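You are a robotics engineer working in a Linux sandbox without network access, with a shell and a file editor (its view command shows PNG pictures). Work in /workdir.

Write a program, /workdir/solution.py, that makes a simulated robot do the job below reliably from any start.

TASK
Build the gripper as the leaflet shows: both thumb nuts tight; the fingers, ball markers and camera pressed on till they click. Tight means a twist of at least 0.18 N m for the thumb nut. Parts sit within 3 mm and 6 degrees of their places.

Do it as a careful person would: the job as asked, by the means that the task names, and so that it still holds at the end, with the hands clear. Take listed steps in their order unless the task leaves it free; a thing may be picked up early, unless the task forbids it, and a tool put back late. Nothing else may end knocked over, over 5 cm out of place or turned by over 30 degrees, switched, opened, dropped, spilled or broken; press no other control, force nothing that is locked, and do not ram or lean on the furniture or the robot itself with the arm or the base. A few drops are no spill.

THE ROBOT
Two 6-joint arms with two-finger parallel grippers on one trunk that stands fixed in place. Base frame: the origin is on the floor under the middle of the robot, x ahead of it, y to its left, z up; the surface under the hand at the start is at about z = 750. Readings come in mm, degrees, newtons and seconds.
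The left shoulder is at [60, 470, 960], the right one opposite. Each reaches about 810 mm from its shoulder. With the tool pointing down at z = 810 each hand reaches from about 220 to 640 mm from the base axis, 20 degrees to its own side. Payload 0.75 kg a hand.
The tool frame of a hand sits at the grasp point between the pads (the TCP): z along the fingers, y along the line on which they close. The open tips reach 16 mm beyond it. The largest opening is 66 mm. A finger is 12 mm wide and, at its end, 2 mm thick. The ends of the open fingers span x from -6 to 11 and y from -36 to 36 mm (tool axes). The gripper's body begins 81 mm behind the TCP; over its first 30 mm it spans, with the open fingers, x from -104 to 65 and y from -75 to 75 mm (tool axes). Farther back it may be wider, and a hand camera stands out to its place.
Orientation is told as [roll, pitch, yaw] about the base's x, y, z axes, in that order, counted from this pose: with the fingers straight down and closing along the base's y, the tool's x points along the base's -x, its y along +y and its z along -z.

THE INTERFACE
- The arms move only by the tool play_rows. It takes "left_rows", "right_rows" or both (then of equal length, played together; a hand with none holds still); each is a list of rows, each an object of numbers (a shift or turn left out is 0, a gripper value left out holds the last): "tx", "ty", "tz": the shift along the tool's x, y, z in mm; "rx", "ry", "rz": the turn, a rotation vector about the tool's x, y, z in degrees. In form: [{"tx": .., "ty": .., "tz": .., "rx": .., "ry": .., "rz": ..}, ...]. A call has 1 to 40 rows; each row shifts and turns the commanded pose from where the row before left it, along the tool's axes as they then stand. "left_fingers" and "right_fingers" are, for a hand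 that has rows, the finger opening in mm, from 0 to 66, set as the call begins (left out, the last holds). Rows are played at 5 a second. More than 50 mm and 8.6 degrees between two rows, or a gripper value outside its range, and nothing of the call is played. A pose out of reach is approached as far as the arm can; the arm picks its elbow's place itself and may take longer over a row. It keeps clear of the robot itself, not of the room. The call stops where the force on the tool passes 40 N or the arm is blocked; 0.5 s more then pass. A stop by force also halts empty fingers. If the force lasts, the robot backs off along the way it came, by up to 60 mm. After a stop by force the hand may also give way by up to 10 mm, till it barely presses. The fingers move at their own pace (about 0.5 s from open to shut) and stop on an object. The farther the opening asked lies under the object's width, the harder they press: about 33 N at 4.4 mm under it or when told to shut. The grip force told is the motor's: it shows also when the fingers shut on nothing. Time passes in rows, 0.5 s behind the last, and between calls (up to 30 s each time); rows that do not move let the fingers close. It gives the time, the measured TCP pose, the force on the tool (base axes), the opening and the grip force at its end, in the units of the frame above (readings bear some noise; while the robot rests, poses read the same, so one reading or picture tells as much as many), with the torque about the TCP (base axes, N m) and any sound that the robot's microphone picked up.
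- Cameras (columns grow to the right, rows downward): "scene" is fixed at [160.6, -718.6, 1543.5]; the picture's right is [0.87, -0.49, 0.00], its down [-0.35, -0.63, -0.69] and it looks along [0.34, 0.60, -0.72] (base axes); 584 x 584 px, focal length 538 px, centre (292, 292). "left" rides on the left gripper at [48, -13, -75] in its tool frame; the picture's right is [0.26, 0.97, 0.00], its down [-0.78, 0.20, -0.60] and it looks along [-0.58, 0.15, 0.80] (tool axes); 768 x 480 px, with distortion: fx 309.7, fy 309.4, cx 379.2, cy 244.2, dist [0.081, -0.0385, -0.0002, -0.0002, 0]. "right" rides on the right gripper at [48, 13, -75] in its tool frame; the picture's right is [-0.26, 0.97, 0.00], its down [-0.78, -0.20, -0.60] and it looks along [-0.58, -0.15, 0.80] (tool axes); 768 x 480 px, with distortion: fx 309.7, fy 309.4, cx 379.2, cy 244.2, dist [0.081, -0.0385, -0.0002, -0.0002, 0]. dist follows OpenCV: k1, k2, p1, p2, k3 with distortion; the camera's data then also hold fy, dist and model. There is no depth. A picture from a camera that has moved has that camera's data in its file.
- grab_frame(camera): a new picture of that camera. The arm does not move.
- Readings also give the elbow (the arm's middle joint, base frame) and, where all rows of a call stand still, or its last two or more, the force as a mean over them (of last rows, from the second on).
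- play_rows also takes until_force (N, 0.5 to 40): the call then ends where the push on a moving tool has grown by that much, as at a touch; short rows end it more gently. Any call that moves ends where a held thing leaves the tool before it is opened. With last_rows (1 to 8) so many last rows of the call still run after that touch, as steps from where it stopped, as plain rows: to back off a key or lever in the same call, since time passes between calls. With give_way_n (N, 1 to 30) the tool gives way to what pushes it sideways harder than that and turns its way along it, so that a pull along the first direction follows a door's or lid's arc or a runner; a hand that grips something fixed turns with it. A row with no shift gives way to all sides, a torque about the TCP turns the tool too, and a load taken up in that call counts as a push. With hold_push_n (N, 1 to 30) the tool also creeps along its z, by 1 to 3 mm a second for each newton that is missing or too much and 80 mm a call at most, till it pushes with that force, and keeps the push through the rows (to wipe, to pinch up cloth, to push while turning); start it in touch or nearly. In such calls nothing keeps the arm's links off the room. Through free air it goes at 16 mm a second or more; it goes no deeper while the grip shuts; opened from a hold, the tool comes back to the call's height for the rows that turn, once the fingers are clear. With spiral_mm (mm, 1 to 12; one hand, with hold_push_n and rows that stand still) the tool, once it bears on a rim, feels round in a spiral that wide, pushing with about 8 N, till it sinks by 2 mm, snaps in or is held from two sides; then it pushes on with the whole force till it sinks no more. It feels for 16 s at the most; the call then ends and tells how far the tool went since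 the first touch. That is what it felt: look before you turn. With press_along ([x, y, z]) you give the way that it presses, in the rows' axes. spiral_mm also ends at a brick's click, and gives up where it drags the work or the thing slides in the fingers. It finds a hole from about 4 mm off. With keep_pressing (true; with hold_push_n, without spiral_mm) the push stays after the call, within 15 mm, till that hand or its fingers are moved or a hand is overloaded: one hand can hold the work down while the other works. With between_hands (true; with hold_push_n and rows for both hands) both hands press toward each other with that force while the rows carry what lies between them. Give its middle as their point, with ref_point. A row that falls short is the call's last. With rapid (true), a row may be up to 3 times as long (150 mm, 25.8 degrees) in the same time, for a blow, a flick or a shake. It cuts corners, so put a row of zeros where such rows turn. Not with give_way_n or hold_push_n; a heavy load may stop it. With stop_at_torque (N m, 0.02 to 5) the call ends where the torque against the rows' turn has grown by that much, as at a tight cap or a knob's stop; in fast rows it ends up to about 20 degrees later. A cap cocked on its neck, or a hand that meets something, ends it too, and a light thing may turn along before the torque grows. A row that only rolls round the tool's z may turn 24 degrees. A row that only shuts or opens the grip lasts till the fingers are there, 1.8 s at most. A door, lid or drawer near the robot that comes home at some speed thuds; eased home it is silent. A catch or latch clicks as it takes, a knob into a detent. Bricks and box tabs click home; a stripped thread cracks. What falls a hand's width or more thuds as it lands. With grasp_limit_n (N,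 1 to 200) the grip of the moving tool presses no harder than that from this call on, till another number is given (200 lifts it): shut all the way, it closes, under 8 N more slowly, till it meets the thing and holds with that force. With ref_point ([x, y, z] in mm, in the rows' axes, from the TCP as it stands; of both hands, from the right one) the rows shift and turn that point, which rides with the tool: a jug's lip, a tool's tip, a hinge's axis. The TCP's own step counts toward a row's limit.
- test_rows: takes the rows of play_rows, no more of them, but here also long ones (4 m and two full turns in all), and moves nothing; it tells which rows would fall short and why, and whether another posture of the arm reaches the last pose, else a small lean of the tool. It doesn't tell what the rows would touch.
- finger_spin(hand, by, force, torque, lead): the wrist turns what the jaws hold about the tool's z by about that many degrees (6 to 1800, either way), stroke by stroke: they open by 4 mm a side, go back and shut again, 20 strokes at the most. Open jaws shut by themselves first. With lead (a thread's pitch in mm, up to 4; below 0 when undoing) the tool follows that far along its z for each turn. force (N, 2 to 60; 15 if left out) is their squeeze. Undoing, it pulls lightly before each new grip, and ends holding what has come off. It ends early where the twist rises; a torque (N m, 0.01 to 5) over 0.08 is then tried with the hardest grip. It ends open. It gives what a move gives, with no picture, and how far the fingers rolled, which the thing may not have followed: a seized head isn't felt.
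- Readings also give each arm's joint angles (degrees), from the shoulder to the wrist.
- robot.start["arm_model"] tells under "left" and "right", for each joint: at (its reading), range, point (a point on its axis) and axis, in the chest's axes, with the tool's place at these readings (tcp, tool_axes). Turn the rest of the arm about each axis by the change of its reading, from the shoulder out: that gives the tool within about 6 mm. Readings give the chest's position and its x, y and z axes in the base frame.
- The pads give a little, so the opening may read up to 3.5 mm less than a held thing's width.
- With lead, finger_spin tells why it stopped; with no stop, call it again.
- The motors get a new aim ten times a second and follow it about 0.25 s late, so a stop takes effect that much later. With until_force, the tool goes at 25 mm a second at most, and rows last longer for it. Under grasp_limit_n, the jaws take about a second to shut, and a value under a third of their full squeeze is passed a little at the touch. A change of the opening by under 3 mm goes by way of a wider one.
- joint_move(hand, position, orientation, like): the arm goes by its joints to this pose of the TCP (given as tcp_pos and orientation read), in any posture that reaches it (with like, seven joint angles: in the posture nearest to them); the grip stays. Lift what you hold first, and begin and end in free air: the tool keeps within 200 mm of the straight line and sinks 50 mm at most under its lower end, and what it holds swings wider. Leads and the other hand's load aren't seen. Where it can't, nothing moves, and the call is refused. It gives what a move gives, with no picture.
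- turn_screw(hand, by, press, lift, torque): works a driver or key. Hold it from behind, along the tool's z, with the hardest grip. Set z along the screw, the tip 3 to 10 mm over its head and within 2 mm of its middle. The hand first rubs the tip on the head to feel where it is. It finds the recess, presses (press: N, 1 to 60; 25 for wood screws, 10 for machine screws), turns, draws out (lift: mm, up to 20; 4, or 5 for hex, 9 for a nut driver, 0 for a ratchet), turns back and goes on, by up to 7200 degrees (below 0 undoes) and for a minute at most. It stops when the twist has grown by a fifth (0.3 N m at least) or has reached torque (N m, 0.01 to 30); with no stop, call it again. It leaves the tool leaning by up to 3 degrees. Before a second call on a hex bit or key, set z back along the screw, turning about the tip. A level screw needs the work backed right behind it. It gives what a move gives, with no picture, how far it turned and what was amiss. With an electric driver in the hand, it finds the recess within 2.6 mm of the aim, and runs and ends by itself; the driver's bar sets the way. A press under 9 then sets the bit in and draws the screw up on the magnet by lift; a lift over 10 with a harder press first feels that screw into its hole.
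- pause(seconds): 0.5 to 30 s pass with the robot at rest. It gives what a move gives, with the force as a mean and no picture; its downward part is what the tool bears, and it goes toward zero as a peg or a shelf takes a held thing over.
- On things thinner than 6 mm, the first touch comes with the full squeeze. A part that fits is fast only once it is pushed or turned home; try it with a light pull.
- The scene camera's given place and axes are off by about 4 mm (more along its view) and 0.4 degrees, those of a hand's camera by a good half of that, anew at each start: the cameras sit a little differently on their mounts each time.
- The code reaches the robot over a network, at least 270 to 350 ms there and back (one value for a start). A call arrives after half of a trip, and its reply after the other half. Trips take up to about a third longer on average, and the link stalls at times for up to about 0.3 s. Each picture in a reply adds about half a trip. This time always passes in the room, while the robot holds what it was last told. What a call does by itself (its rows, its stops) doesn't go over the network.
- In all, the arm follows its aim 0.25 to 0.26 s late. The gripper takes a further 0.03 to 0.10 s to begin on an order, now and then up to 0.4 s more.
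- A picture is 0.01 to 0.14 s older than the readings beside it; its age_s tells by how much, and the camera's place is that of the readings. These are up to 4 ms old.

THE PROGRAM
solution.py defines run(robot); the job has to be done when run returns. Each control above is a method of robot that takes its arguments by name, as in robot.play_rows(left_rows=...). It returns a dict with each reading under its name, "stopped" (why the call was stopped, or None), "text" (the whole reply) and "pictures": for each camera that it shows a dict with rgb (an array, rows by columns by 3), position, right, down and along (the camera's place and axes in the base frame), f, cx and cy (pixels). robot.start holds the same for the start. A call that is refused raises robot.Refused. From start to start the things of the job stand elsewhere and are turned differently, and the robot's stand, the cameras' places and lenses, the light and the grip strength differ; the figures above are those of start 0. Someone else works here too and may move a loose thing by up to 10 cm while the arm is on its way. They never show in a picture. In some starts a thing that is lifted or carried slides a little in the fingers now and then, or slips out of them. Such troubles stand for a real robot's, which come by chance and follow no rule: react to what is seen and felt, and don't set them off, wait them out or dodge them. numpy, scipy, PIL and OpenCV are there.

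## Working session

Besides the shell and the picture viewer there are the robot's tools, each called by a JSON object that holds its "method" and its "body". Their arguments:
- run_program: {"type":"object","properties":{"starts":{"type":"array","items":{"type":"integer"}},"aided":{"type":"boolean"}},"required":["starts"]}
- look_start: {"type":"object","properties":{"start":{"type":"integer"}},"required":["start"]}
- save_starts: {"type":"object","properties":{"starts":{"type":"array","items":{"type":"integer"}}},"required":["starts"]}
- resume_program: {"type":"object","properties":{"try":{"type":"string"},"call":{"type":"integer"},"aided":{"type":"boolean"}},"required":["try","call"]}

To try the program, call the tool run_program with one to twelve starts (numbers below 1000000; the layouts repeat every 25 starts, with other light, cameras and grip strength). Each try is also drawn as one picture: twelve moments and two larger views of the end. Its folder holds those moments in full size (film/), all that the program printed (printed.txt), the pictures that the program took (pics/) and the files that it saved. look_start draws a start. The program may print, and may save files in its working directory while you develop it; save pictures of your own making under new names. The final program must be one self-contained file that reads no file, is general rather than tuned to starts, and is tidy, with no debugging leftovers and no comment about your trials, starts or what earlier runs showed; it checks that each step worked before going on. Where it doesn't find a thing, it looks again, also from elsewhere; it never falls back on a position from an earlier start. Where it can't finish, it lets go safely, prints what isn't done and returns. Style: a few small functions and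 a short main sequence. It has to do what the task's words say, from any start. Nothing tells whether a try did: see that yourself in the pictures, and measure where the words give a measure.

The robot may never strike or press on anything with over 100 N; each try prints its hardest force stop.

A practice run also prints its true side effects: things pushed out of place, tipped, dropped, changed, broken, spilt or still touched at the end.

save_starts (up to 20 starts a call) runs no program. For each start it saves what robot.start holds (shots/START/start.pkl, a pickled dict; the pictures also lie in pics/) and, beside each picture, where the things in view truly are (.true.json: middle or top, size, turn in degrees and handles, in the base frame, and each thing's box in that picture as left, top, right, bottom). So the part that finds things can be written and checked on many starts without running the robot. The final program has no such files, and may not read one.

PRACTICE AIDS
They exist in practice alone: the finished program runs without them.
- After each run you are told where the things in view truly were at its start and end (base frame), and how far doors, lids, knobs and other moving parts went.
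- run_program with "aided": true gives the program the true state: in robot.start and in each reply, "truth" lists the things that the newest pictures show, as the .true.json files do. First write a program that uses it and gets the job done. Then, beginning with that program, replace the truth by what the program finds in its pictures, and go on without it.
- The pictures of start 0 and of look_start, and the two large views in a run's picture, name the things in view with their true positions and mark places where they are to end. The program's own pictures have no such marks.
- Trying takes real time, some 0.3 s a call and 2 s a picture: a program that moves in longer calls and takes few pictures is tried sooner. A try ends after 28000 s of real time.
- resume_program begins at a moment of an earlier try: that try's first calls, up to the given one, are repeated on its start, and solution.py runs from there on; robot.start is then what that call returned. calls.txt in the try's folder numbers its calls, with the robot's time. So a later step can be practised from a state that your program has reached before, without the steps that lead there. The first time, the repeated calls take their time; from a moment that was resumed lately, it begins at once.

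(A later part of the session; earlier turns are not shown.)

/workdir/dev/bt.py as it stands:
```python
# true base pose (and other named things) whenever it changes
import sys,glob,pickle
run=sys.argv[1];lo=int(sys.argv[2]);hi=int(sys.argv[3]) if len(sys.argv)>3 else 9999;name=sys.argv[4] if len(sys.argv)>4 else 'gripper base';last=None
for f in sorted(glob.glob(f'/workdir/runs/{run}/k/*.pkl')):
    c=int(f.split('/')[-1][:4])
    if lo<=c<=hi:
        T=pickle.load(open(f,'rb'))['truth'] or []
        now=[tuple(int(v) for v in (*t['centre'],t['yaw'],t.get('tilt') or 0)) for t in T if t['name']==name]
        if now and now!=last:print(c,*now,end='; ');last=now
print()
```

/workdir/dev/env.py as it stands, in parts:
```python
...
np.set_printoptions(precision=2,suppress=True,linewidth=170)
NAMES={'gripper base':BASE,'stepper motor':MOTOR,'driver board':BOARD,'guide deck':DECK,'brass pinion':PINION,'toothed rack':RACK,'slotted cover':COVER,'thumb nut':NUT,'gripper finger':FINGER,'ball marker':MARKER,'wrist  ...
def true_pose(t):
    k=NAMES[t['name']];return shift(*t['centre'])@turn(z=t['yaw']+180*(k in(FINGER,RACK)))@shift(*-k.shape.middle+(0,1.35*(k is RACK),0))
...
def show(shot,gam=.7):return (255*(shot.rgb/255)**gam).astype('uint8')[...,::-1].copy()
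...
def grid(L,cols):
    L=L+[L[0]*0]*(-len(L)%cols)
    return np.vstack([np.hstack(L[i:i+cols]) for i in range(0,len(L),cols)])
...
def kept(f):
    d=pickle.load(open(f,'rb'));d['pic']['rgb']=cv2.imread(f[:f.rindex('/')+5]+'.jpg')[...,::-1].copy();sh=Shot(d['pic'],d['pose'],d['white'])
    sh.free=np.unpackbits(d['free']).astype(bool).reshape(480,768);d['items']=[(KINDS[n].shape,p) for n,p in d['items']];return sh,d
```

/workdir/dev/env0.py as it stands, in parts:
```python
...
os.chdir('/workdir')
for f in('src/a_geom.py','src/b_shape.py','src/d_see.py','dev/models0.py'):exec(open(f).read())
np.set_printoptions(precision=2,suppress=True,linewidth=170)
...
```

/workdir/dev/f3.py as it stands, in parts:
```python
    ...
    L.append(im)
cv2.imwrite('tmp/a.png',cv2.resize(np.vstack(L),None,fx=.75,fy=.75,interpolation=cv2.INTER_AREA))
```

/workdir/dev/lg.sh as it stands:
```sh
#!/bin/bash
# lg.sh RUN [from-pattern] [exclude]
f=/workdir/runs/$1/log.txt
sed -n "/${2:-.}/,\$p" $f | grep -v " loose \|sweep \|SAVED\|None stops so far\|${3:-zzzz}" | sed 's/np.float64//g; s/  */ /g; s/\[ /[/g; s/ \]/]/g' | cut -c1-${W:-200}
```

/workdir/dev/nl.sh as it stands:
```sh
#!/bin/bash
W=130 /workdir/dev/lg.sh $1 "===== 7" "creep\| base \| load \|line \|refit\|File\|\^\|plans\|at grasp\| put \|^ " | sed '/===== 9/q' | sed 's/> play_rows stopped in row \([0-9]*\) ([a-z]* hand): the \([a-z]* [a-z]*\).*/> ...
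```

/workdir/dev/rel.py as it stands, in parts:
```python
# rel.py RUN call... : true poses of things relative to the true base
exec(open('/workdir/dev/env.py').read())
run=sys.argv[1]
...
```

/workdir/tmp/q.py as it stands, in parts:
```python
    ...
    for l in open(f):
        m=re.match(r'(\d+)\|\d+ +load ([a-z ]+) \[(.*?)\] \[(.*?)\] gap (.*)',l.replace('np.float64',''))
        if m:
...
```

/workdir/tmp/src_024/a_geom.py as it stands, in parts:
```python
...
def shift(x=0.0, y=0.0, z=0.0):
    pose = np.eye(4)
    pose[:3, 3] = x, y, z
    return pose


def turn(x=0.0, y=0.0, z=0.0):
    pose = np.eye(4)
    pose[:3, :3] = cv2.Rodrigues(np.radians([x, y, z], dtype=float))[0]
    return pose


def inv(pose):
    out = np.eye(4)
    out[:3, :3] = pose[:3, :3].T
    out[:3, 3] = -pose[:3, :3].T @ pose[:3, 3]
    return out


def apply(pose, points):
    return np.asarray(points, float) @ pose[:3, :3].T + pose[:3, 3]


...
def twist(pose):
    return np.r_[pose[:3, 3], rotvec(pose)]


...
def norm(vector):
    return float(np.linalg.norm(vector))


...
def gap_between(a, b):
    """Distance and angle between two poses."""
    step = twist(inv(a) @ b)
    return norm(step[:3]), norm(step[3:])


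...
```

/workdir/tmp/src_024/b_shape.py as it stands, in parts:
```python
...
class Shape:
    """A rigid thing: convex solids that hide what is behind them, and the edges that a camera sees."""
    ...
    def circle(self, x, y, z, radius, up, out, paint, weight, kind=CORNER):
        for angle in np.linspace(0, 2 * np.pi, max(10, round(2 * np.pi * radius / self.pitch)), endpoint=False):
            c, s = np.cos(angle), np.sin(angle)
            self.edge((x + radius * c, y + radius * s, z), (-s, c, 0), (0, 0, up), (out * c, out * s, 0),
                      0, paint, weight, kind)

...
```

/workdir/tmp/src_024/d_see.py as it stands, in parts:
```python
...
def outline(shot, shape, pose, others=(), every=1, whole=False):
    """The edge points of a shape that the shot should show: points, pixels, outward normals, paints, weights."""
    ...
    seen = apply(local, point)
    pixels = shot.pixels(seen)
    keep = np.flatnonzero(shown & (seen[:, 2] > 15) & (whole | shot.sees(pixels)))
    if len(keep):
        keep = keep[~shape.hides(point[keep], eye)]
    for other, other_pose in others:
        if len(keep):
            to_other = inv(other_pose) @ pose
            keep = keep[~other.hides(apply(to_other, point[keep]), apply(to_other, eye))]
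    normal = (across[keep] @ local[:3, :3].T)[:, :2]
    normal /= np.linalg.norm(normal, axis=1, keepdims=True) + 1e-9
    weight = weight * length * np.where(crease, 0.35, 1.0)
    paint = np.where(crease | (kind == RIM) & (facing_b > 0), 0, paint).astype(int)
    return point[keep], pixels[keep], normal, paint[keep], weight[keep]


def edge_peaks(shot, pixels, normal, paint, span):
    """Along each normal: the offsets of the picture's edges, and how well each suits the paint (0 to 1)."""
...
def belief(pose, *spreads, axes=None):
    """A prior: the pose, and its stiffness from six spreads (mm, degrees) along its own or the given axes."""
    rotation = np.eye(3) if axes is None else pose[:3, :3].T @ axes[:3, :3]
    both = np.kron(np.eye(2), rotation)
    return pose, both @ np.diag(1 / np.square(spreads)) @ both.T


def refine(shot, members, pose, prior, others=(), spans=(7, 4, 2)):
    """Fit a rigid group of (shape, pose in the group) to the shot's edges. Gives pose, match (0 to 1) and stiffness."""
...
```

```bash
cd /workdir; for s in 9 14 21; do echo "--- $s"; dev/nl.sh 024_start$s | cut -c1-2600; done; cat runs/024_start9/printed.txt | head -30
```

```text
--- 9
771 ===== 7 thumb nut wall 972; 
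814 at [0.53 0.31 5.64 0.14 0.59 0.24]; 818 True 233 [1.14 0.76 24.52] 23.9 [-0.01, -0.12, 0.2]; 828 True 517 [3.78 -0.06 24.41] 24.4 [-0.14, 0.18, 0.15]; 839 True 800 [3.3 -0.25 23.71] 23.9 [0.09, 0.08, 0.15]; 851 True 1084 [2.21 -1.76 22.9] 24.4 [-0.09, 0.35, 0.07]; 862 True 1368 [2.56 -1.19 22.11] 23.9 [0.01, 0.12, 0.15]; 874 True 1652 [1.79 -1.68 21.4] 23.7 [-0.02, 0.32, 0.09]; 890 True 1936 [1.87 -1.99 20.79] 24.4 [-0.15, 0.13, 0.19]; 904 True 2219 [-0.87 -4.65 19.88] 23.3 [-0.09, 0.06, 0.43]; 914 >7 torque grew; 914 False 2249 [0.22 0.85 19.51] 22.9 [-0.38, 0.13, -0.5]; 923 tighten [0. 0.29 0.18 0.12 0.07 0.15 0.15 0.08 0.16] 0.25; 932 TR it does not get tight; 
974 >6 torque grew; 974 False 26 [-0.26 2.33 23.88] 23.7 [0.02, 0.05, -0.33]; 977 tighten [0. 0.31 0.36] 0.15; 982 seat thumb nut 0.85 [0.32 1.04 0.63 -0.02 0.06 0.02] TRUE [-0.2 -0.2 0.5] yaw 0 tilt 0; 
982 ===== 8 thumb nut wall 1295; 
1071 at [0.18 1.19 6.84 -0.13 -0.23 -0.52]; 1075 True 236 [-1.39 -0.54 26.84] 23.7 [-0.17, 0.37, 0.12]; 1086 True 519 [-0.28 -0.04 28.54] 23.7 [-0.18, 0.1, 0.11]; 1097 True 803 [2.68 -5.03 25.84] 24.4 [-0.13, 0.17, 0.16]; 1108 True 1087 [2.72 -6.07 25.65] 23.9 [-0.17, 0.28, 0.14]; 1119 True 1371 [3.1 -6.57 24.84] 24.4 [0.02, 0.06, 0.16]; 1130 True 1655 [3.56 -9.78 23.55] 23.7 [-0.05, 0.12, 0.1]; 1146 True 1939 [3.3 -9.98 23.06] 24.4 [-0.14, 0.17, 0.13]; 1155 >5 torque grew; 1155 False 1951 [3.49 -10.22 23.37] 24.1 [0.15, 0.05, -0.12]; 1164 tighten [0. -0.03 -0.01 0.01 0. 0.02 0.06 0.08 0.03] 0.13; 1178 >36 held thing; 1178 False 2211 [-0.69 -20.31 26.06] 0.0 [0.02, 0.07, -0.17]; 1188 tighten [0. -0.02 0. 0. 0.06 0.06 0.02 0. 0.03] 0.13; 1198 TR it does not get tight; 
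1238 >4 torque grew; 1238 False 13 [-2.09 1.84 22.45] 23.7 [-0.07, 0.18, -0.3]; 1242 tighten [0. 0.23 0.31 0.32] 0.15; 1248 seat thumb nut 0.77 [0.08 0.16 0.35 -0.17 0.41 0.02] TRUE [0.4 -0.6 0.5] yaw 0 tilt 0; 
1248 ===== 9 finger wall 1693; 
--- 14
1008 ===== 7 thumb nut wall 1320; 
1030 TR it is not where it was; 
1070 at [0.18 1.43 6.59 0.01 -0.17 0.63]; 1076 bear 2.5 2.5 [0.46 1.47 6.22 0.21 0.03 0.33] [-4.2, -6.5, -2.9] False; 1076 at [0.51 1.06 6.72 -0.12 -0.05 0.4]; 1080 True 233 [0.45 1.4 29.49] 24.0 [-0.11, 0.13, 0.05]; 1092 True 517 [1.77 1.74 27.09] 24.4 [-0.04, 0.05, 0.12]; 1102 True 801 [1.63 1.76 26.81] 24.0 [-0.11, 0.21, 0.12]; 1114 True 1085 [1.3 1.52 25.63] 24.2 [-0.16, 0.34, 0.06]; 1125 True 1369 [2.01 2.08 25.03] 24.2 [0.05, 0.2, 0.13]; 1136 True 1653 [1.35 1.4 24.46] 23.8 [-0.14, 0.29, 0.05]; 1152 True 1936 [1.67 1.46 23.36] 24.4 [-0.15, 0.21, 0.1]; 1172 True 2221 [1.08 1.06 22.49] 23.8 [-0.04, 0.45, 0.06]; 1190 >28 torque grew; 1190 False 2428 [2.67 0.4 21.89] 23.8 [0.09, -0.01, -0.28]; 1197 tighten [0. 0.24 0.24 0.24 0.29 0.38] 0.06; 1203 seat thumb nut 0.85 [0.69 -0.83 0.71 0.17 0.07 0.01] TRUE [0.2 -0.3 0.5] yaw 0 tilt 0; 
1203 ===== 8 thumb nut wall 1693; 
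1286 at [-0.64 -1.57 7.53 -0.35 0.28 0.18]; 1292 bear 2.5 2.5 [-0.01 -0.66 5.78 0.23 -0.42 -0.12] [-6.8, -12.6, 0.7] False; 1292 at [0.09 0.53 5.84 -0.14 -0.28 -0.24]; 1296 True 225 [-1.39 -0.8 25.7] 23.8 [-0.11, 0.26, 0.1]; 1307 True 509 [-2.72 -1.36 28.69] 23.8 [-0.09, 0.15, 0.07]; 1318 True 793 [-1.99 -3.41 23.21] 24.4 [-0.03, 0.24, 0.02]; 1329 True 1077 [-2.12 -4.54 22.76] 23.8 [0.04, 0.18, 0.09]; 1341 True 1361 [-3.83 -6.54 22.32] 24.0 [0.08, 0.23, 0.09]; 1352 True 1645 [-4.46 -7.4 20.46] 23.8 [0.07, 0.11, 0.11]; 1370 True 1930 [-5.41 -8.21 23.25] 23.8 [-0.1, 0.2, 0.12]; 1387 True 2213 [-3.71 -8.82 20.28] 24.0 [-0.08, -0.03, 0.17]; 1397 >9 held thing; 1397 False 2267 [-7. 4.74 22.33] 0.0 [-0.12, 0.0, -0.06]; 1408 tighten [0. -0.09 -0.06 -0.04 -0.03 -0.02 -0.07 -0.08 -0.02] 0.17; 1417 TR it does not get tight; 
1455 >6 torque grew; 1455 False 30 [0.23 -0.31 23.11] 24.0 [0.08, 0.15, -0.28]; 1458 tighten [0. 0.27 0.34] 0.15; 1463 seat thumb nut 0.83 [0.19 0.35 0.76 -0.16 -0.04 -0.] TRUE [-0.4 -0.9 0.5] yaw 0 tilt 0; 
1463 ===== 9 finger wall 2123; 
--- 21
884 ===== 7 thumb nut wall 1111; 
899 TR it lies otherwise than it seemed; 
975 at [0.26 -0.97 8.55 0.05 -0.07 0.4]; 979 True 233 [-0.95 -0.32 28.55] 23.8 [-0.11, -0.19, 0.09]; 991 True 517 [2.38 1.26 30.87] 24.2 [0.02, -0.29, 0.18]; 1002 True 801 [0.63 -0.36 28.89] 23.9 [-0.11, 0.06, 0.08]; 1013 True 1085 [0.29 -0.59 27.97] 23.8 [0.24, -0.15, 0.05]; 1024 True 1369 [1.13 -0.05 27.51] 24.3 [-0.1, -0.11, 0.06]; 1037 True 1654 [0.2 -0.68 26.36] 23.8 [-0.03, -0.02, 0.09]; 1052 True 1938 [0.78 -0.67 25.58] 24.4 [0.07, -0.24, 0.1]; 1070 True 2222 [-1.46 -2.44 25.1] 23.6 [-0.04, 0.09, 0.22]; 1080 >8 held thing; 1080 False 2259 [-1.86 8.42 24.84] 0.0 [-0.15, 0.02, -0.04]; 1090 tighten [0. -0.17 -0.19 -0.07 -0.05 -0.12 -0.15 -0.1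 -0.07] 0.22; 1099 TR it does not get tight; 
1142 >3 torque grew; 1142 False 2 [0.41 1.08 23.21] 24.3 [-0.21, 0.04, -0.22]; 1146 tighten [0. 0.23 0.26 0.26] 0.15; 1152 seat thumb nut 0.77 [0.43 0.81 0.38 0.09 0.37 -0.01] TRUE [0.6 0.9 0.5] yaw 0 tilt 0; 
1152 ===== 8 thumb nut wall 1512; 
1239 at [-0.21 1.1 6.53 -0.11 0.01 -0.42]; 1243 True 237 [-1.29 0.41 27.08] 24.3 [-0.19, 0.1, 0.12]; 1254 True 522 [-1.47 0.36 28.67] 23.9 [-0.07, 0.31, 0.12]; 1267 True 806 [1.14 0.82 25.54] 24.2 [0.07, -0.02, 0.09]; 1278 True 1090 [-0.19 -0.26 26.52] 24.2 [-0.09, 0.19, 0.13]; 1288 True 1374 [-0.02 0.2 24.53] 24.0 [-0.1, -0.06, 0.16]; 1300 True 1658 [-0.55 -0.4 24.12] 24.4 [-0.13, 0.32, 0.09]; 1315 >19 torque grew; 1315 False 1853 [-0.45 0.57 23.82] 23.6 [-0.23, -0.09, -0.09]; 1325 tighten [0. 0.05 0.01 0.05 0.03 0.03 0.05 0.01 0.04] 0.09; 1345 True 2137 [0.57 0.26 25.56] 23.8 [-0.07, -0.05, 0.14]; 1356 >11 held thing; 1356 False 2196 [2.25 10.87 26.72] 0.0 [0.1, 0.0, -0.08]; 1366 tighten [0. -0.06 -0.11 -0.04 -0.01 -0.08 -0.01 0.02 -0.08] 0.14; 1375 TR it does not get tight; 
1414 >4 torque grew; 1414 False 10 [-0.65 1.56 22.85] 23.6 [-0.03, 0.04, -0.21]; 1421 tighten [0. 0.15 0.21 0.22 0.2 0.25 0.27] 0.15; 1427 seat thumb nut 0.78 [-0.15 0.91 0.69 -0.08 0.17 -0.] TRUE [-0.5 0.9 0.5] yaw 0 tilt 0; 
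1427 ===== 9 finger wall 1929; 
The thumb nut: it does not get tight.
The thumb nut: it does not get tight.
The finger: it does not sit in its place.
The finger: the base was not found.
The finger: the base was not found.
failed at 10
Not done: finger, ball marker, ball marker, camera.
```

```bash
cd /workdir; cat > dev/k4.py <<'EOF'
# k4.py RUN:call[:tag] ... : overlay, points coloured by hit
exec(open('/workdir/dev/env.py').read())
L=[];N=int(os.environ.get('N',500))
for a in sys.argv[1:]:
    r,c,*t=a.split(':');fs=sorted(glob.glob(f'runs/{r}/k/{int(c):04d}_*{"".join(t)}.pkl'));sh,d=kept(fs[0]);it=d['items']
    O=[outline(sh,s,p,[(a,b) for a,b in it if b is not p]) for s,p in it];pts,px,nm,pa,w=map(np.concatenate,zip(*O))
    off,fit=edge_peaks(sh,px,nm,pa,2);hit=(fit*np.exp(-.5*off**2)).max(1).clip(0,1)
    c=(px.min(0)+px.max(0))/2;h=np.ptp(px,axis=0).max()/2+18;k=N/(2*h);M=np.array([[k,0,N/2-k*c[0]],[0,k,N/2-k*c[1]]])
    im=cv2.warpAffine(show(sh,.7),M,(N,N),flags=cv2.INTER_CUBIC)
    for u,hh,ww in zip(px@M[:,:2].T+M[:,2],hit,w):cv2.circle(im,tuple(np.round(u*16).astype(int)),int(12+12*ww),(0,255*hh,255*(1-hh)),-1,cv2.LINE_AA,4)
    print(a,[(round(float((o[4]*hit[i:i+len(o[4])]).sum()/(o[4].sum()+1e-9)),2),round(o[4].sum())) for o,i in zip(O,np.cumsum([0]+[len(o[4]) for o in O]))])
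    L.append(im)
cv2.imwrite('tmp/a.png',grid(L,min(1520//N,len(L))))
EOF
N=750 python dev/k4.py 024_start4:637:base 024_start4:632:base | sed 's/np.float64//g'
```

```text
Traceback (most recent call last):
  File "/workdir/dev/k4.py", line 10, in <module>
    for u,hh,ww in zip(px@M[:,:2].T+M[:,2],hit,w):cv2.circle(im,tuple(np.round(u*16).astype(int)),int(12+12*ww),(0,255*hh,255*(1-hh)),-1,cv2.LINE_AA,4)
                                                  ~~~~~~~~~~^^^^^^^^^^^^^^^^^^^^^^^^^^^^^^^^^^^^^^^^^^^^^^^^^^^^^^^^^^^^^^^^^^^^^^^^^^^^^^^^^^^^^^^^^^^
cv2.error: OpenCV(4.12.0) :-1: error: (-5:Bad argument) in function 'circle'
> Overload resolution failed:
>  - Scalar value for argument 'color' is not numeric
>  - Scalar value for argument 'color' is not numeric
```

View /workdir/tmp/a.png

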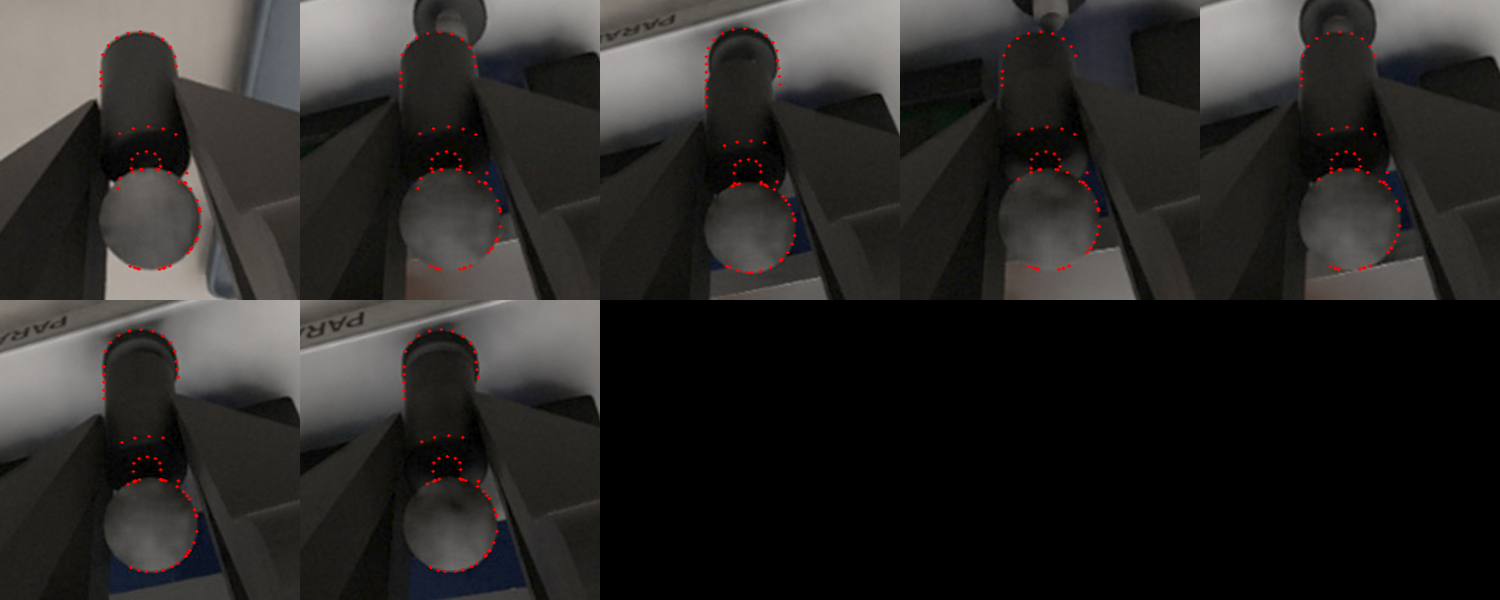

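```bash
cd /workdir; sed -i 's/(0,255\*hh,255\*(1-hh))/(0,int(255*hh),int(255*(1-hh)))/' dev/k4.py; N=750 python dev/k4.py 024_start4:637:base 024_start4:632:base | sed 's/np.float64//g'
```

```text
024_start4:637:base [(0.58, 155), (0.0, 0), (0.0, 0), (0.07, 75), (0.48, 41), (0.25, 2), (0.2, 35), (0.53, 160), (0.49, 20), (0.17, 125)]
024_start4:632:base [(0.75, 114), (0.0, 0), (0.0, 0), (0.03, 26), (0.84, 31), (0.0, 0), (0.54, 1), (0.6, 90), (0.0, 0), (0.18, 67), (0.37, 118)]
```

View /workdir/tmp/a.png

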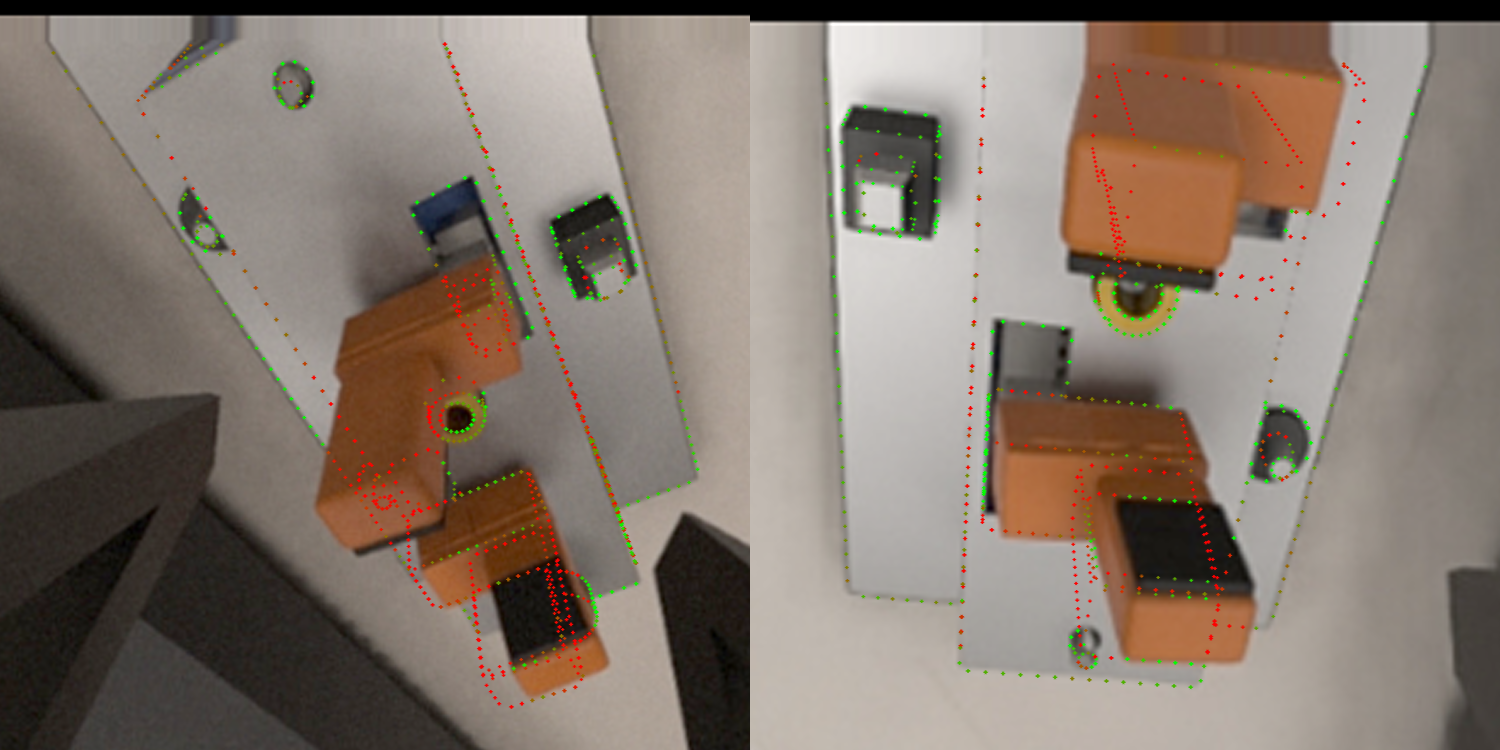

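```bash
cd /workdir; cat > dev/b1.py <<'EOF'
exec(open('/workdir/dev/env.py').read())
import random
random.seed(1);fs=glob.glob('runs/024_*/k/*_base.pkl');random.shuffle(fs);out=[]
G=[0]
_h=Shape.hides
def hides(self,points,eye,grow=0):
    if not grow:return _h(self,points,eye)
    s=self.solids;self.solids=s+(0,0,0,0,grow)
    try:return _h(self,points,eye)
    finally:self.solids=s
Shape.hides=hides
src=open('src/d_see.py').read().replace('apply(to_other, eye))]','apply(to_other, eye), G[0])]');exec(src)
n=0
for f in fs:
    d=pickle.load(open(f,'rb'));names=[a for a,b in d['items']]
    if 'cover' not in names or 'finger' in names or not d['truth']:continue
    B=[t for t in d['truth'] if t['name']=='gripper base']
    if not B:continue
    sh,d=kept(f);it=d['items'];P=it[0][1]
    e=twist(inv(true_pose(B[0]))@P)
    if norm(e[:2])>12 or abs(e[5])>3:continue
    load=[it[-1]] if norm((inv(sh.pose)@it[-1][1])[:3,3])<150 and apply(inv(P),it[-1][1][:3,3])[2]>0 and len(it)>8 and abs(apply(inv(P),it[-1][1][:3,3])[2]-68)>.01 else []
    M=[(s,inv(P)@p) for s,p in it[:len(it)-len(load)]];r=[]
    for G[0] in(0,.6):
        r.append(refine(sh,M,P,belief(P,2,2,1,.5,.5,1),load,(4,2))[1])
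        w=[]
        for k in range(3):
            a=random.uniform(0,6.28);Q=P@shift(14*math.cos(a),14*math.sin(a))@turn(z=random.gauss(0,5))
            q,m,_=refine(sh,M,Q,belief(Q,8,8,1,.5,.5,4),load,(16,9,4,2))
            if gap_between(P,q)[0]>3:w.append(m)
        r.append(max(w,default=0))
    out.append(r);n+=1
    if n==90:break
o=np.array(out)
for k in range(4):print(np.percentile(o[:,k],[0,5,25,50,75,95,100]))
print(np.percentile(o[:,0]-o[:,1],[0,5,50]),np.percentile(o[:,2]-o[:,3],[0,5,50]))
EOF
time python dev/b1.py
```

```text
[0.34 0.52 0.59 0.65 0.76 0.87 0.93]
[0.13 0.15 0.19 0.24 0.32 0.45 0.58]
[0.34 0.55 0.61 0.67 0.76 0.87 0.93]
[0.13 0.15 0.19 0.27 0.33 0.44 0.54]
[-0.2   0.18  0.39] [-0.03  0.21  0.4 ]
real	0m29.284s
user	0m29.790s
sys	0m0.096s
```

```bash
cd /workdir; W=190 dev/lg.sh 024_start16 "===== 7" "creep\| load \|line " | grep -v "stroke\|File\|^ " | awk '/ base /{if(n++%3)next} 1' | head -90; python dev/bt.py 024_start16 500
```

```text
571|1309 ===== 7 thumb nut wall 1785
571|1309 plans [((1.9), 8, 'right', 0, 25, 45, [599.0, -452.0, 761.0], np.True_)]
574|1324 refit thumb nut [(0.72)] [-0.17 -0.54 -1.51 0.07 0.03 -0.13] True off 6
578|1332 refit thumb nut [(0.75)] [0.27 0.05 -1.14 0.13 0.06 -0.4] True off 7
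580|1336 at grasp [-0.05 -0.72 -0.95 0.28 -0.15 0.46] gap 24.4 25
584|1345 base right 0.63 [1.69 1.41 0.81 0.29 -0.8 -0.06] 8.3
589|1352 base right 0.59 [-0.34 0.06 -0.34 -0.04 0.12 -0.12] 0.6
589|1352 at [-0.42 -0.04 7.17 0.07 0.27 0.4]
623|1455 > play_rows stopped in row 15 (right hand): the held thing left the tool; the commanded pose is now the measured one stopped in row 15 (right hand): the held thing left the tool; th
631|1465 tighten [0. 0.07 0.03 0.03 0.01 0.03 0.05 0.06 0.04] 0.11
636|1474 TROUBLE thumb nut it does not get tight
640|1491 base left 0.55 [8.25 8.48 0.39 0.61 0.16 -5.56] 10.3
643|1506 refit thumb nut [(0.71)] [-3.17 -1.52 -2.38 -0.05 0.12 -0.14] True off 12
643|1506 plans [((2.1), 8, 'right', 0, 25, 45, [275.0, -111.0, 826.0], np.True_)]
645|1512 refit thumb nut [(0.82)] [3.44 3.44 -1.79 12.63 -6.17 -0.17] True off 6
645|1512 TROUBLE thumb nut it lies otherwise than it seemed
647|1518 refit thumb nut [(0.73)] [1.14 0.72 -2.3 0. 0.04 -0.17] True off 11
647|1518 plans [((2.8), 8, 'right', 0, 25, 45, [276.0, -114.0, 823.0], np.True_)]
649|1529 refit thumb nut [(0.87)] [-2.49 -1.12 2.46 -8.01 9.04 0.65] True off 6
649|1529 TROUBLE thumb nut it lies otherwise than it seemed
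651|1534 refit thumb nut [(0.82)] [2.1 -2.78 -1.29 -0.01 0.1 0.08] True off 9
651|1534 plans [((2.1), 8, 'right', 0, 25, 45, [276.0, -112.0, 826.0], np.True_)]
653|1540 refit thumb nut [(0.85)] [1. -0.4 1.19 -4.23 -4.08 -0.17] True off 5
657|1548 refit thumb nut [(0.78)] [0.17 -0.39 -0.39 0.37 -1.27 -0.32] True off 6
659|1552 at grasp [3.21 0.53 0.35 -0.18 0.42 0.73] gap 23.7 25
660|1553 > play_rows stopped in row 3 (right hand): the torque grew by the amount asked; the commanded pose is now the measured one stopped in row 3 (right hand): the torque grew by the amou
668|1563 tighten [0. 0.13 0.12 0.23 0.24 0.21 0.1 0.3 0.44] 0.15
672|1568 seat thumb nut 0.84 [0.85 0.09 1.12 -0.02 0.01 0.01] TRUE [0.2 -1. 0.5] yaw 0 tilt 0
672|1568 ===== 8 thumb nut wall 2217
675|1578 refit thumb nut [(0.73)] [-0.67 3.06 -0. -0.01 0.01 0.04] True off 10
675|1578 plans []
675|1578 TROUBLE thumb nut there is no way to take it
677|1581 refit thumb nut [(0.74)] [-0.26 -0.25 0.45 -0. 0.02 -0.05] True off 10
677|1581 plans []
677|1581 TROUBLE thumb nut there is no way to take it
679|1584 refit thumb nut [(0.76)] [0.21 -0.11 -0.3 -0.03 -0.03 0.16] True off 10
679|1584 plans []
679|1584 TROUBLE thumb nut there is no way to take it
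681|1586 refit thumb nut [(0.75)] [0.43 0.28 -0.31 0.01 0.01 -0.03] True off 10
681|1586 plans []
681|1586 TROUBLE thumb nut there is no way to take it
683|1589 refit thumb nut [(0.75)] [-0.45 -0.22 0.13 -0.03 -0.01 0.06] True off 10
683|1589 plans []
683|1589 TROUBLE thumb nut there is no way to take it
685|1591 refit thumb nut [(0.72)] [0.09 0.1 -0.16 0.04 0. -0.07] True off 10
685|1591 plans []
685|1591 TROUBLE thumb nut there is no way to take it
687|1594 refit thumb nut [(0.75)] [-0.03 -0.19 0.17 0.01 0.01 -0.09] True off 10
687|1594 plans []
687|1594 TROUBLE thumb nut there is no way to take it
687|1594 SKIPPED 8
687|1594 ===== 9 finger wall 2248
687|1594 plans [((0.1), 10, 'right', 0, 16, 36, [427.0, -197.0, 782.0], np.True_), ((8.1), 10, 'right', -30, 19.4, 39.4, [713.0, -328.0, 779.0], np.True_)]
689|1600 seat rack 0.64 [1.64 -0.49 0.5 -0.22 0.3 0.42] TRUE [0.8 1.1 -0.1] yaw 0 tilt 0
691|1607 refit finger [(0.62), (0.61)] [0.06 -1.84 -2.08 -0.6 -0.39 0.93] True off 6
695|1614 refit finger [(0.65), (0.64)] [0.12 0.35 -0.92 0.01 0.11 -0.16] True off 6
697|1620 at grasp [0.59 1.72 0.52 -0.05 0.28 -0.01] gap 15.4 16
701|1629 base right 0.58 [0.09 0.66 1.02 0.33 0.1 0.09] 5.0
706|1638 base right 0.57 [0.42 -0.45 0.19 0.06 0.02 0.] 0.4
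707|1641 peck [-3.82 -0.67 13.86 -0. 0.64 0.5] [3.9, 6.7, 10.4] False
708|1644 peck [0.26 0.5 13.95 0.34 0.25 -0.48] [0.3, 1.4, 9.4] False
709|1647 peck [-1.84 -0.42 13.88 0.01 0.65 0.11] [2.6, 7.6, 7.6] False
710|1647 base right 0.58 [-0.3 0.41 -0.1 0.14 0.04 -0.02] 0.5
710|1647 at [-2.17 -0.14 14.16 0.12 0.64 0.09]
711|1653 bear 2.5 2.5 [-0.17 -0.59 14.44 0.13 -0.06 0.28] [-5.5, -10.7, 0.7] False
712|1653 at [-0.27 -0.52 14.52 0.18 -0.02 0.2]
713|1659 bear 2.5 4 [-0.85 -2.29 14.37 -0.23 0.18 0.19] [-6.1, -11.2, 1.7] False
714|1659 at [-0.85 -2.24 14.42 -0.27 0.18 0.21]
717|1662 base right 0.63 [-0.48 -0.26 -0.47 0.08 0.2 -0.1] 1.8
721|1671 peck [-2.13 -1.28 14.07 -0.06 0.77 0.27] [-1.8, -2.6, 8.4] False
722|1674 peck [-1.6 0.95 14.22 0.46 0.58 -0.32] [2.8, 6.6, 11.0] False
723|1676 peck [-1.12 -0.06 14.18 0.13 0.87 0.38] [2.1, 5.9, 11.1] False
724|1676 base right 0.58 [-0.48 0.05 -0.16 0.06 0.05 0.14] 0.3
724|1676 at [-1.74 0.1 14.33 0.07 0.9 0.29]
725|1683 bear 2.5 2.5 [0.53 -0.05 14.81 0.2 0.21 -0.11] [-5.7, -9.5, 3.5] False
726|1683 at [1.01 -0.32 14.69 0.18 -0.03 -0.23]
727|1689 bear 2.5 4 [1.14 -2.95 8.78 -0.43 -0.44 0.28] [-7.6, -11.7, -0.4] False
728|1689 base right 0.57 [-0.49 0.25 0.38 -0.05 -0.03 0.15] 0.7
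728|1689 at [0.7 -2.6 8.4 -0.46 -0.44 0.11]
729|1691 lowered [-0.98 -1.03 0.15 0.02 0.26 0.25] [-1.0, -0.3, 4.7] False
730|1691 base right 0.55 [0.24 0.42 -0.26 0.01 0.01 -0.03] 0.3
730|1691 height 0.8
731|1694 > play_rows None heard: snap
731|1694 bear 5 0 [-0.67 -0.06 -0.46 -0.04 -0.1 0.] [-2.6, -3.0, 11.3] True
731|1694 height -0.4
735|1700 seat finger 0.46 [0.04 -2.79 -1.37 -0.25 0.14 0.13] TRUE [-0.7 -5.5 0.5] yaw 0 tilt 5
737|1706 base right 0.54 [0.31 -0.65 -0.15 -0.32 0.05 0.37] 2.1
737|1706 seat finger 0.46 [-0.65 -2.67 0.02 -0.25 0.13 2.34] TRUE [-0.7 -5.5 0.5] yaw 0 tilt 5
737|1706 ===== 10 finger wall 2423
737|1706 plans [((11.7), 9, 'right', 20, 19.4, 39.4, [713.0, -328.0, 779.0], np.True_), ((10.0), None, 'right', -30, 19.4, 39.4, [713.0, -328.0, 779.0], np.True_)]
505 (298, -46, 789, 89, 0); 589 (298, -47, 789, 89, 0); 640 (290, -39, 789, 83, 0); 672 (290, -40, 789, 83, 0); 
```

```bash
cd /workdir; grep "loose thumb\|loose finger" runs/024_start16/log.txt; python dev/bt.py 024_start16 0 9999 "thumb nut" | cut -c1-600; cat dev/p2.py
```

```text
104|294   loose finger 0.75 [ 427. -197.  782.] -16 up err 6.0
104|294   loose finger 0.69 [ 713. -328.  779.] -161 up err 7.6
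104|294   loose thumb nut 0.73 [ 759. -307.  759.] 0 up err 9.5
104|294   loose thumb nut 0.71 [ 599. -452.  761.] 0 up err 6.4
7 (767, -311, 757, 123, 0) (604, -456, 761, 10, 0); 582 (767, -311, 757, 123, 0) (603, -456, 804, 9, 0); 584 (767, -311, 757, 123, 0) (301, -121, 847, 24, 1); 587 (767, -311, 757, 123, 0) (297, -122, 836, 24, 1); 589 (767, -311, 757, 123, 0) (296, -122, 833, 25, 0); 640 (767, -311, 757, 123, 0) (281, -114, 827, -14, 0); 672 (767, -311, 757, 123, 0) (280, -114, 827, -17, 0); 746 (749, -384, 757, 120, 0) (280, -114, 827, -17, 0); 
exec(open('/workdir/dev/env.py').read())
OUT=[]
log=lambda *a:OUT.append(a[1]) if a[0]=='plans' else 0
locate=lambda b,k:b.likeliest(k)
class B(Bench):
        d=pickle.load(open(path,'rb'));s.gauge=Gauge();s.gauge.__dict__.update(d['gauge']);th=lambda t:t and Thing(KINDS[t[0]],t[1],t[2])
        s.leaflet=th(d['leaflet']);s.loose=[th(t) for t in d['loose']];s.lost_at=None;s.moves=0;s.built={STEPS[i]:p for i,p in d['built']}
        s.arms={k:type('A',(),dict(side=k)) for k in SIDES}
for r in sys.argv[1:]:
    b=B(r);base=Thing(BASE,b.gauge.base);t0=time.time()
    path=plan_slide(base.pose,b.things(base),0);print(r,end=' ')
    if path:
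        p=plan_carry(base,[(0,path[-1])],b.things(base),30,40,path[::2]);print(p and(p.side,p.grasp.pitch,round(p.cost,1)),twist(path[-1])[[0,1,5]].round(),end=': ');b.gauge.base=path[-1]
    for s in STEPS[len(b.built):]:
        t0=time.time();print(s.kind.name[-6:],end=' ')
        for _ in range(4):
            try:p,d=choose(b,s.kind)
            except Trouble:print('NONE',[t.middle.round().tolist() for t in locate(b,s.kind)],end='');b.built[b.open_steps(s.kind)[0]]=b.place_of(s);break
            b.loose.remove(p.thing);print(f"{p.side[0]}{p.grasp.pitch}/{p.cost:.0f}{'' if d else '>%d,%d '%tuple(p.goal[:2,3])}",end='')
            if d:b.built[d]=inv(b.gauge.base)@p.goal;b.moves=0;break
            b.loose.append(Thing(s.kind,p.goal,.9));b.moves+=1
        print(f' ({time.time()-t0:.0f}s)' if time.time()-t0>4 else '',end=' | ')
    print(flush=True)
```

```bash
cd /workdir; ls runs/*/state_survey.pkl | tr '\n' ' '; (python dev/p2.py runs/017_*/state_survey.pkl > tmp/o1.txt 2>&1 &) ; time python dev/p2.py runs/024_*/state_survey.pkl > tmp/o2.txt 2>&1; sleep 5; cat tmp/o1.txt tmp/o2.txt | sed 's/runs.//; s/.state_survey.pkl//'
```

```text
runs/012_start0/state_survey.pkl runs/012_start21/state_survey.pkl runs/012_start7/state_survey.pkl runs/014_start0/state_survey.pkl runs/014_start12/state_survey.pkl runs/014_start7/state_survey.pkl runs/017_start0/state_survey.pkl runs/017_start1/state_survey.pkl runs/017_start12/state_survey.pkl runs/017_start15/state_survey.pkl runs/017_start17/state_survey.pkl runs/017_start19/state_survey.pkl runs/017_start2/state_survey.pkl runs/017_start21/state_survey.pkl runs/017_start34/state_survey.pkl runs/017_start38/state_survey.pkl runs/017_start7/state_survey.pkl runs/024_start10/state_survey.pkl runs/024_start13/state_survey.pkl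 runs/024_start14/state_survey.pkl runs/024_start16/state_survey.pkl runs/024_start18/state_survey.pkl runs/024_start21/state_survey.pkl runs/024_start3/state_survey.pkl runs/024_start4/state_survey.pkl runs/024_start5/state_survey.pkl runs/024_start6/state_survey.pkl runs/024_start8/state_survey.pkl runs/024_start9/state_survey.pkl 017_start0 ('left', -10, np.float64(1.3)) [279. -38.  90.]: motor l0/2 |  board l0/2 | deck l0/0 | pinion r50/6>320,-245 r0/0 | rack r0/2 | rack r0/3 | cover l0/2 | mb nut r0/2 | mb nut r0/2 | finger r0/0 | finger r10/2 | marker r-20/1>320,-245 r-10/3 (8s) | marker r-40/4>320,-245 r-10/7 | camera r-20/3 | 
017_start1 ('left', -30, np.float64(7.9)) [285. -41. -85.]: motor l-10/3 |  board l0/2 | deck l0/1 | pinion r-30/8 | rack r0/2 | rack r20/7 | cover l0/2 | mb nut r0/2 | mb nut r0/2 | finger r0/0 | finger r0/0 | marker r-10/2 | marker r-20/5 | camera r-10/4 | 
017_start12 ('left', 20, np.float64(4.4)) [278. -37. -90.]: motor l0/2 |  board l0/2 | deck l0/0 | pinion r0/0 | rack r0/2 | rack r-10/7 | cover l0/2 | mb nut r0/2 | mb nut r0/2 | finger r0/0 | finger r-20/5 | marker r-10/2 | marker l-20/3 | camera r-10/5 | 
017_start15 ('right', 0, np.float64(1.0)) [278. -38. -90.]: motor l0/2 |  board l0/2 | deck l-30/8 | pinion r0/0 | rack r0/2 | rack l50/7>320,245 l0/3 | cover l0/2 | mb nut r-20/2>320,-245 r0/2 | mb nut r-30/3>320,-245 r0/2 | finger r0/0 | finger r-60/15>320,-245 r0/0 | marker r-10/2 | marker r-20/4 | camera r-10/4 | 
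017_start17 ('right', 20, np.float64(2.1)) [278. -38.  90.]: motor l0/2 |  board l0/2 | deck l0/2 | pinion r0/1 | rack r0/2 | rack r-50/7>320,-245 r0/2 | cover l0/2 | mb nut r0/2 | mb nut r0/3 | finger r0/0 | finger r0/0 | marker r-10/3 | marker r-10/7 | camera r-20/3 | 
017_start19 ('left', 0, np.float64(1.0)) [279. -37.  90.]: motor l0/2 |  board l0/2 | deck l0/1 | pinion r0/0 | rack r-10/5 | rack r20/7 | cover l0/2 | mb nut r0/2 | mb nut r0/2 | finger r0/0 | finger r0/0 | marker r-10/3 | marker r-10/7 | camera r-20/3 | 
017_start2 ('right', -10, np.float64(1.5)) [280. -37.  90.]: motor l0/2 |  board l0/2 | deck l0/2 | pinion r0/0 | rack r0/2 | rack l-30/3>320,175 l0/4 | cover l0/2 | mb nut r0/2 | mb nut r0/2 | finger r0/0 | finger r60/15>320,-245 r0/0 | marker r-10/3 | marker r-10/7 | camera r-20/3 | 
017_start21 ('right', -10, np.float64(1.2)) [280. -37.  90.]: motor l-20/7 |  board l0/2 | deck l10/28>320,245 l0/0 | pinion r0/0 | rack r0/2 | rack r-20/7 | cover l0/2 | mb nut r-20/3>295,-245 r0/2 | mb nut r-40/4>420,-140 r0/2 | finger r0/0 | finger r50/8>270,-245 r0/0 | marker r-10/3 | marker r-10/7 | camera r-20/3 | 
017_start34 ('right', -10, np.float64(1.2)) [279. -38. -90.]: motor l0/2 |  board l0/2 | deck l0/0 | pinion r0/0 | rack r0/2 | rack r10/4 | cover l0/2 | mb nut r0/3 | mb nut r-30/3>320,-245 r0/2 | finger r0/0 | finger r-10/3 | marker r-10/2 | marker r-20/4 | camera r-10/5 | 
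017_start38 ('left', -10, np.float64(1.2)) [280. -37.  90.]: motor l0/2 |  board l0/2 | deck l0/0 | pinion r-20/3 | rack r0/2 | rack r40/6>295,-245 r0/2 | cover l0/2 | mb nut r0/2 | mb nut r-30/3>320,-245 r0/2 | finger r0/0 | finger r0/0 | marker r-10/2 | marker r40/3>320,-245 r-10/7 | camera r-20/4 | 
017_start7 ('left', 0, np.float64(1.0)) [279. -37. -90.]: motor l0/2 |  board l10/3 | deck l0/3 | pinion r-30/8 | rack r0/2 | rack r10/4 | cover l0/2 | mb nut l0/2 | mb nut r-20/2>320,-245 r0/2 | finger r0/0 | finger r0/0 | marker r-10/2 | marker l-20/3 | camera r40/3>320,-245 r-10/5 | 
024_start10 ('left', 0, np.float64(1.1)) [280. -38. -90.]: motor l20/6 |  board l0/2 | deck l0/0 | pinion r0/0 | rack r0/2 | rack r-40/6>320,-245 r0/3 | cover l0/2 | mb nut r0/2 | mb nut r0/2 | finger r0/0 | finger r0/0 | marker r-10/2 | marker r-20/4 | camera r-10/5 | 
024_start13 ('left', -10, np.float64(1.2)) [280. -37.  90.]: motor l0/2 |  board l0/2 | deck l0/0 | pinion r-20/3 | rack r0/2 | rack r40/7>295,-245 r0/2 | cover l0/2 | mb nut r0/2 | mb nut r-30/3>320,-245 r0/2 | finger r0/0 | finger r0/0 | marker r-10/2 | marker r40/3>320,-245 r-10/7 | camera r-20/4 | 
024_start14 ('right', -10, np.float64(1.2)) [279. -37.  90.]: motor l0/2 |  board l0/2 | deck l0/0 | pinion r0/0 | rack r0/2 | rack r20/6 | cover l0/2 | mb nut r0/2 | mb nut r-10/1>320,-245 r0/2 | finger r0/0 | finger r40/4>320,-245 r0/0 | marker r-10/3 | marker r-40/4>320,-245 r-10/7 | camera r-20/3 | 
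024_start16 ('right', 20, np.float64(2.8)) [280. -38.  90.]: motor l0/2 |  board l0/2 | deck l0/0 | pinion r-20/5 | rack r0/2 | rack r0/3 | cover l0/2 | mb nut r0/2 | mb nut NONE [[759.0, -307.0, 759.0]] | finger r0/0 | finger r-30/3>320,-245 r0/0 | marker r-10/3 | marker r-30/2>320,-245 r-10/7 | camera r-20/3 | 
024_start18 ('right', 0, np.float64(1.0)) [280. -37. -90.]: motor l0/2 |  board l0/2 | deck l20/5 | pinion r0/0 | rack r-10/4 | rack r-30/2>320,-245 r0/2 | cover l0/2 | mb nut r0/2 | mb nut r40/4>320,-245 r0/2 | finger r0/0 | finger r0/0 | marker r-10/2 | marker r-20/5 | camera r-10/4 | 
024_start21 ('right', -10, np.float64(1.2)) [280. -37.  90.]: motor l-20/7 |  board l0/2 | deck l10/27>320,245 l0/0 | pinion r0/0 | rack r0/2 | rack r-20/6 | cover l0/2 | mb nut r-20/3>295,-245 r0/2 | mb nut r-40/4>420,-140 r0/2 | finger r0/0 | finger r50/8>270,-245 r0/0 | marker r-10/3 | marker r-10/7 | camera r-20/3 | 
024_start3 ('left', 30, np.float64(5.2)) [279. -37.  90.]: motor l0/2 |  board l0/2 | deck l0/2 | pinion r40/4>320,-245 r0/0 | rack r0/2 | rack r10/5 | cover l0/2 | mb nut r-10/2>320,-245 r0/2 | mb nut r-20/3>320,-245 r0/2 | finger r0/0 | finger r10/1 | marker r-10/3 | marker r-10/7 | camera r-20/3 | 
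024_start4 ('left', 0, np.float64(1.0)) [279. -37.  90.]: motor l0/2 |  board l10/3 | deck l-10/2 | pinion r40/4>320,-245 r0/0 | rack r20/7 | rack l-30/10 | cover l0/2 | mb nut r0/2 | mb nut r10/1>320,-245 r0/2 | finger r0/0 | finger r0/0 | marker l-10/3 | marker r-10/7 | camera r-20/3 | 
024_start5 ('right', 0, np.float64(1.0)) [280. -36. -90.]: motor l30/2>320,245 l0/2 |  board l0/2 | deck l0/0 | pinion r0/0 | rack r0/2 | rack r-10/5 | cover l0/2 | mb nut r0/2 | mb nut r-30/3>320,-245 r0/2 | finger r0/0 | finger r0/0 | marker r-10/2 | marker r-20/4 | camera r-10/5 | 
024_start6 ('left', 0, np.float64(1.0)) [280. -35. -90.]: motor l10/5 |  board l0/2 | deck l0/0 | pinion r0/0 | rack r0/2 | rack r50/10>320,-245 r0/3 | cover l0/2 | mb nut r0/2 | mb nut r0/2 | finger r0/0 | finger r-10/1 | marker r-10/2 | marker r-20/5 | camera r30/3>320,-245 r-10/5 | 
024_start8 ('right', 0, np.float64(1.0)) [280. -38. -90.]: motor l0/2 |  board l0/2 | deck l0/0 | pinion r0/0 | rack r0/2 | rack r0/2 | cover l0/2 | mb nut r0/2 | mb nut r-10/2>320,-245 r0/2 | finger r0/0 | finger r0/0 | marker r-20/4 | marker r40/3>320,-245 r-20/4 | camera r-20/2>320,-245 r-10/5 | 
024_start9 ('right', -10, np.float64(1.2)) [279. -38. -90.]: motor l0/2 |  board l0/2 | deck l0/0 | pinion r0/0 | rack r0/2 | rack r10/4 | cover l0/2 | mb nut r0/3 | mb nut r-30/3>320,-245 r0/2 | finger r0/0 | finger r-10/3 | marker r-10/2 | marker r-20/4 | camera r-10/5 | 
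real	2m4.230s
user	2m2.775s
sys	0m0.563s
```

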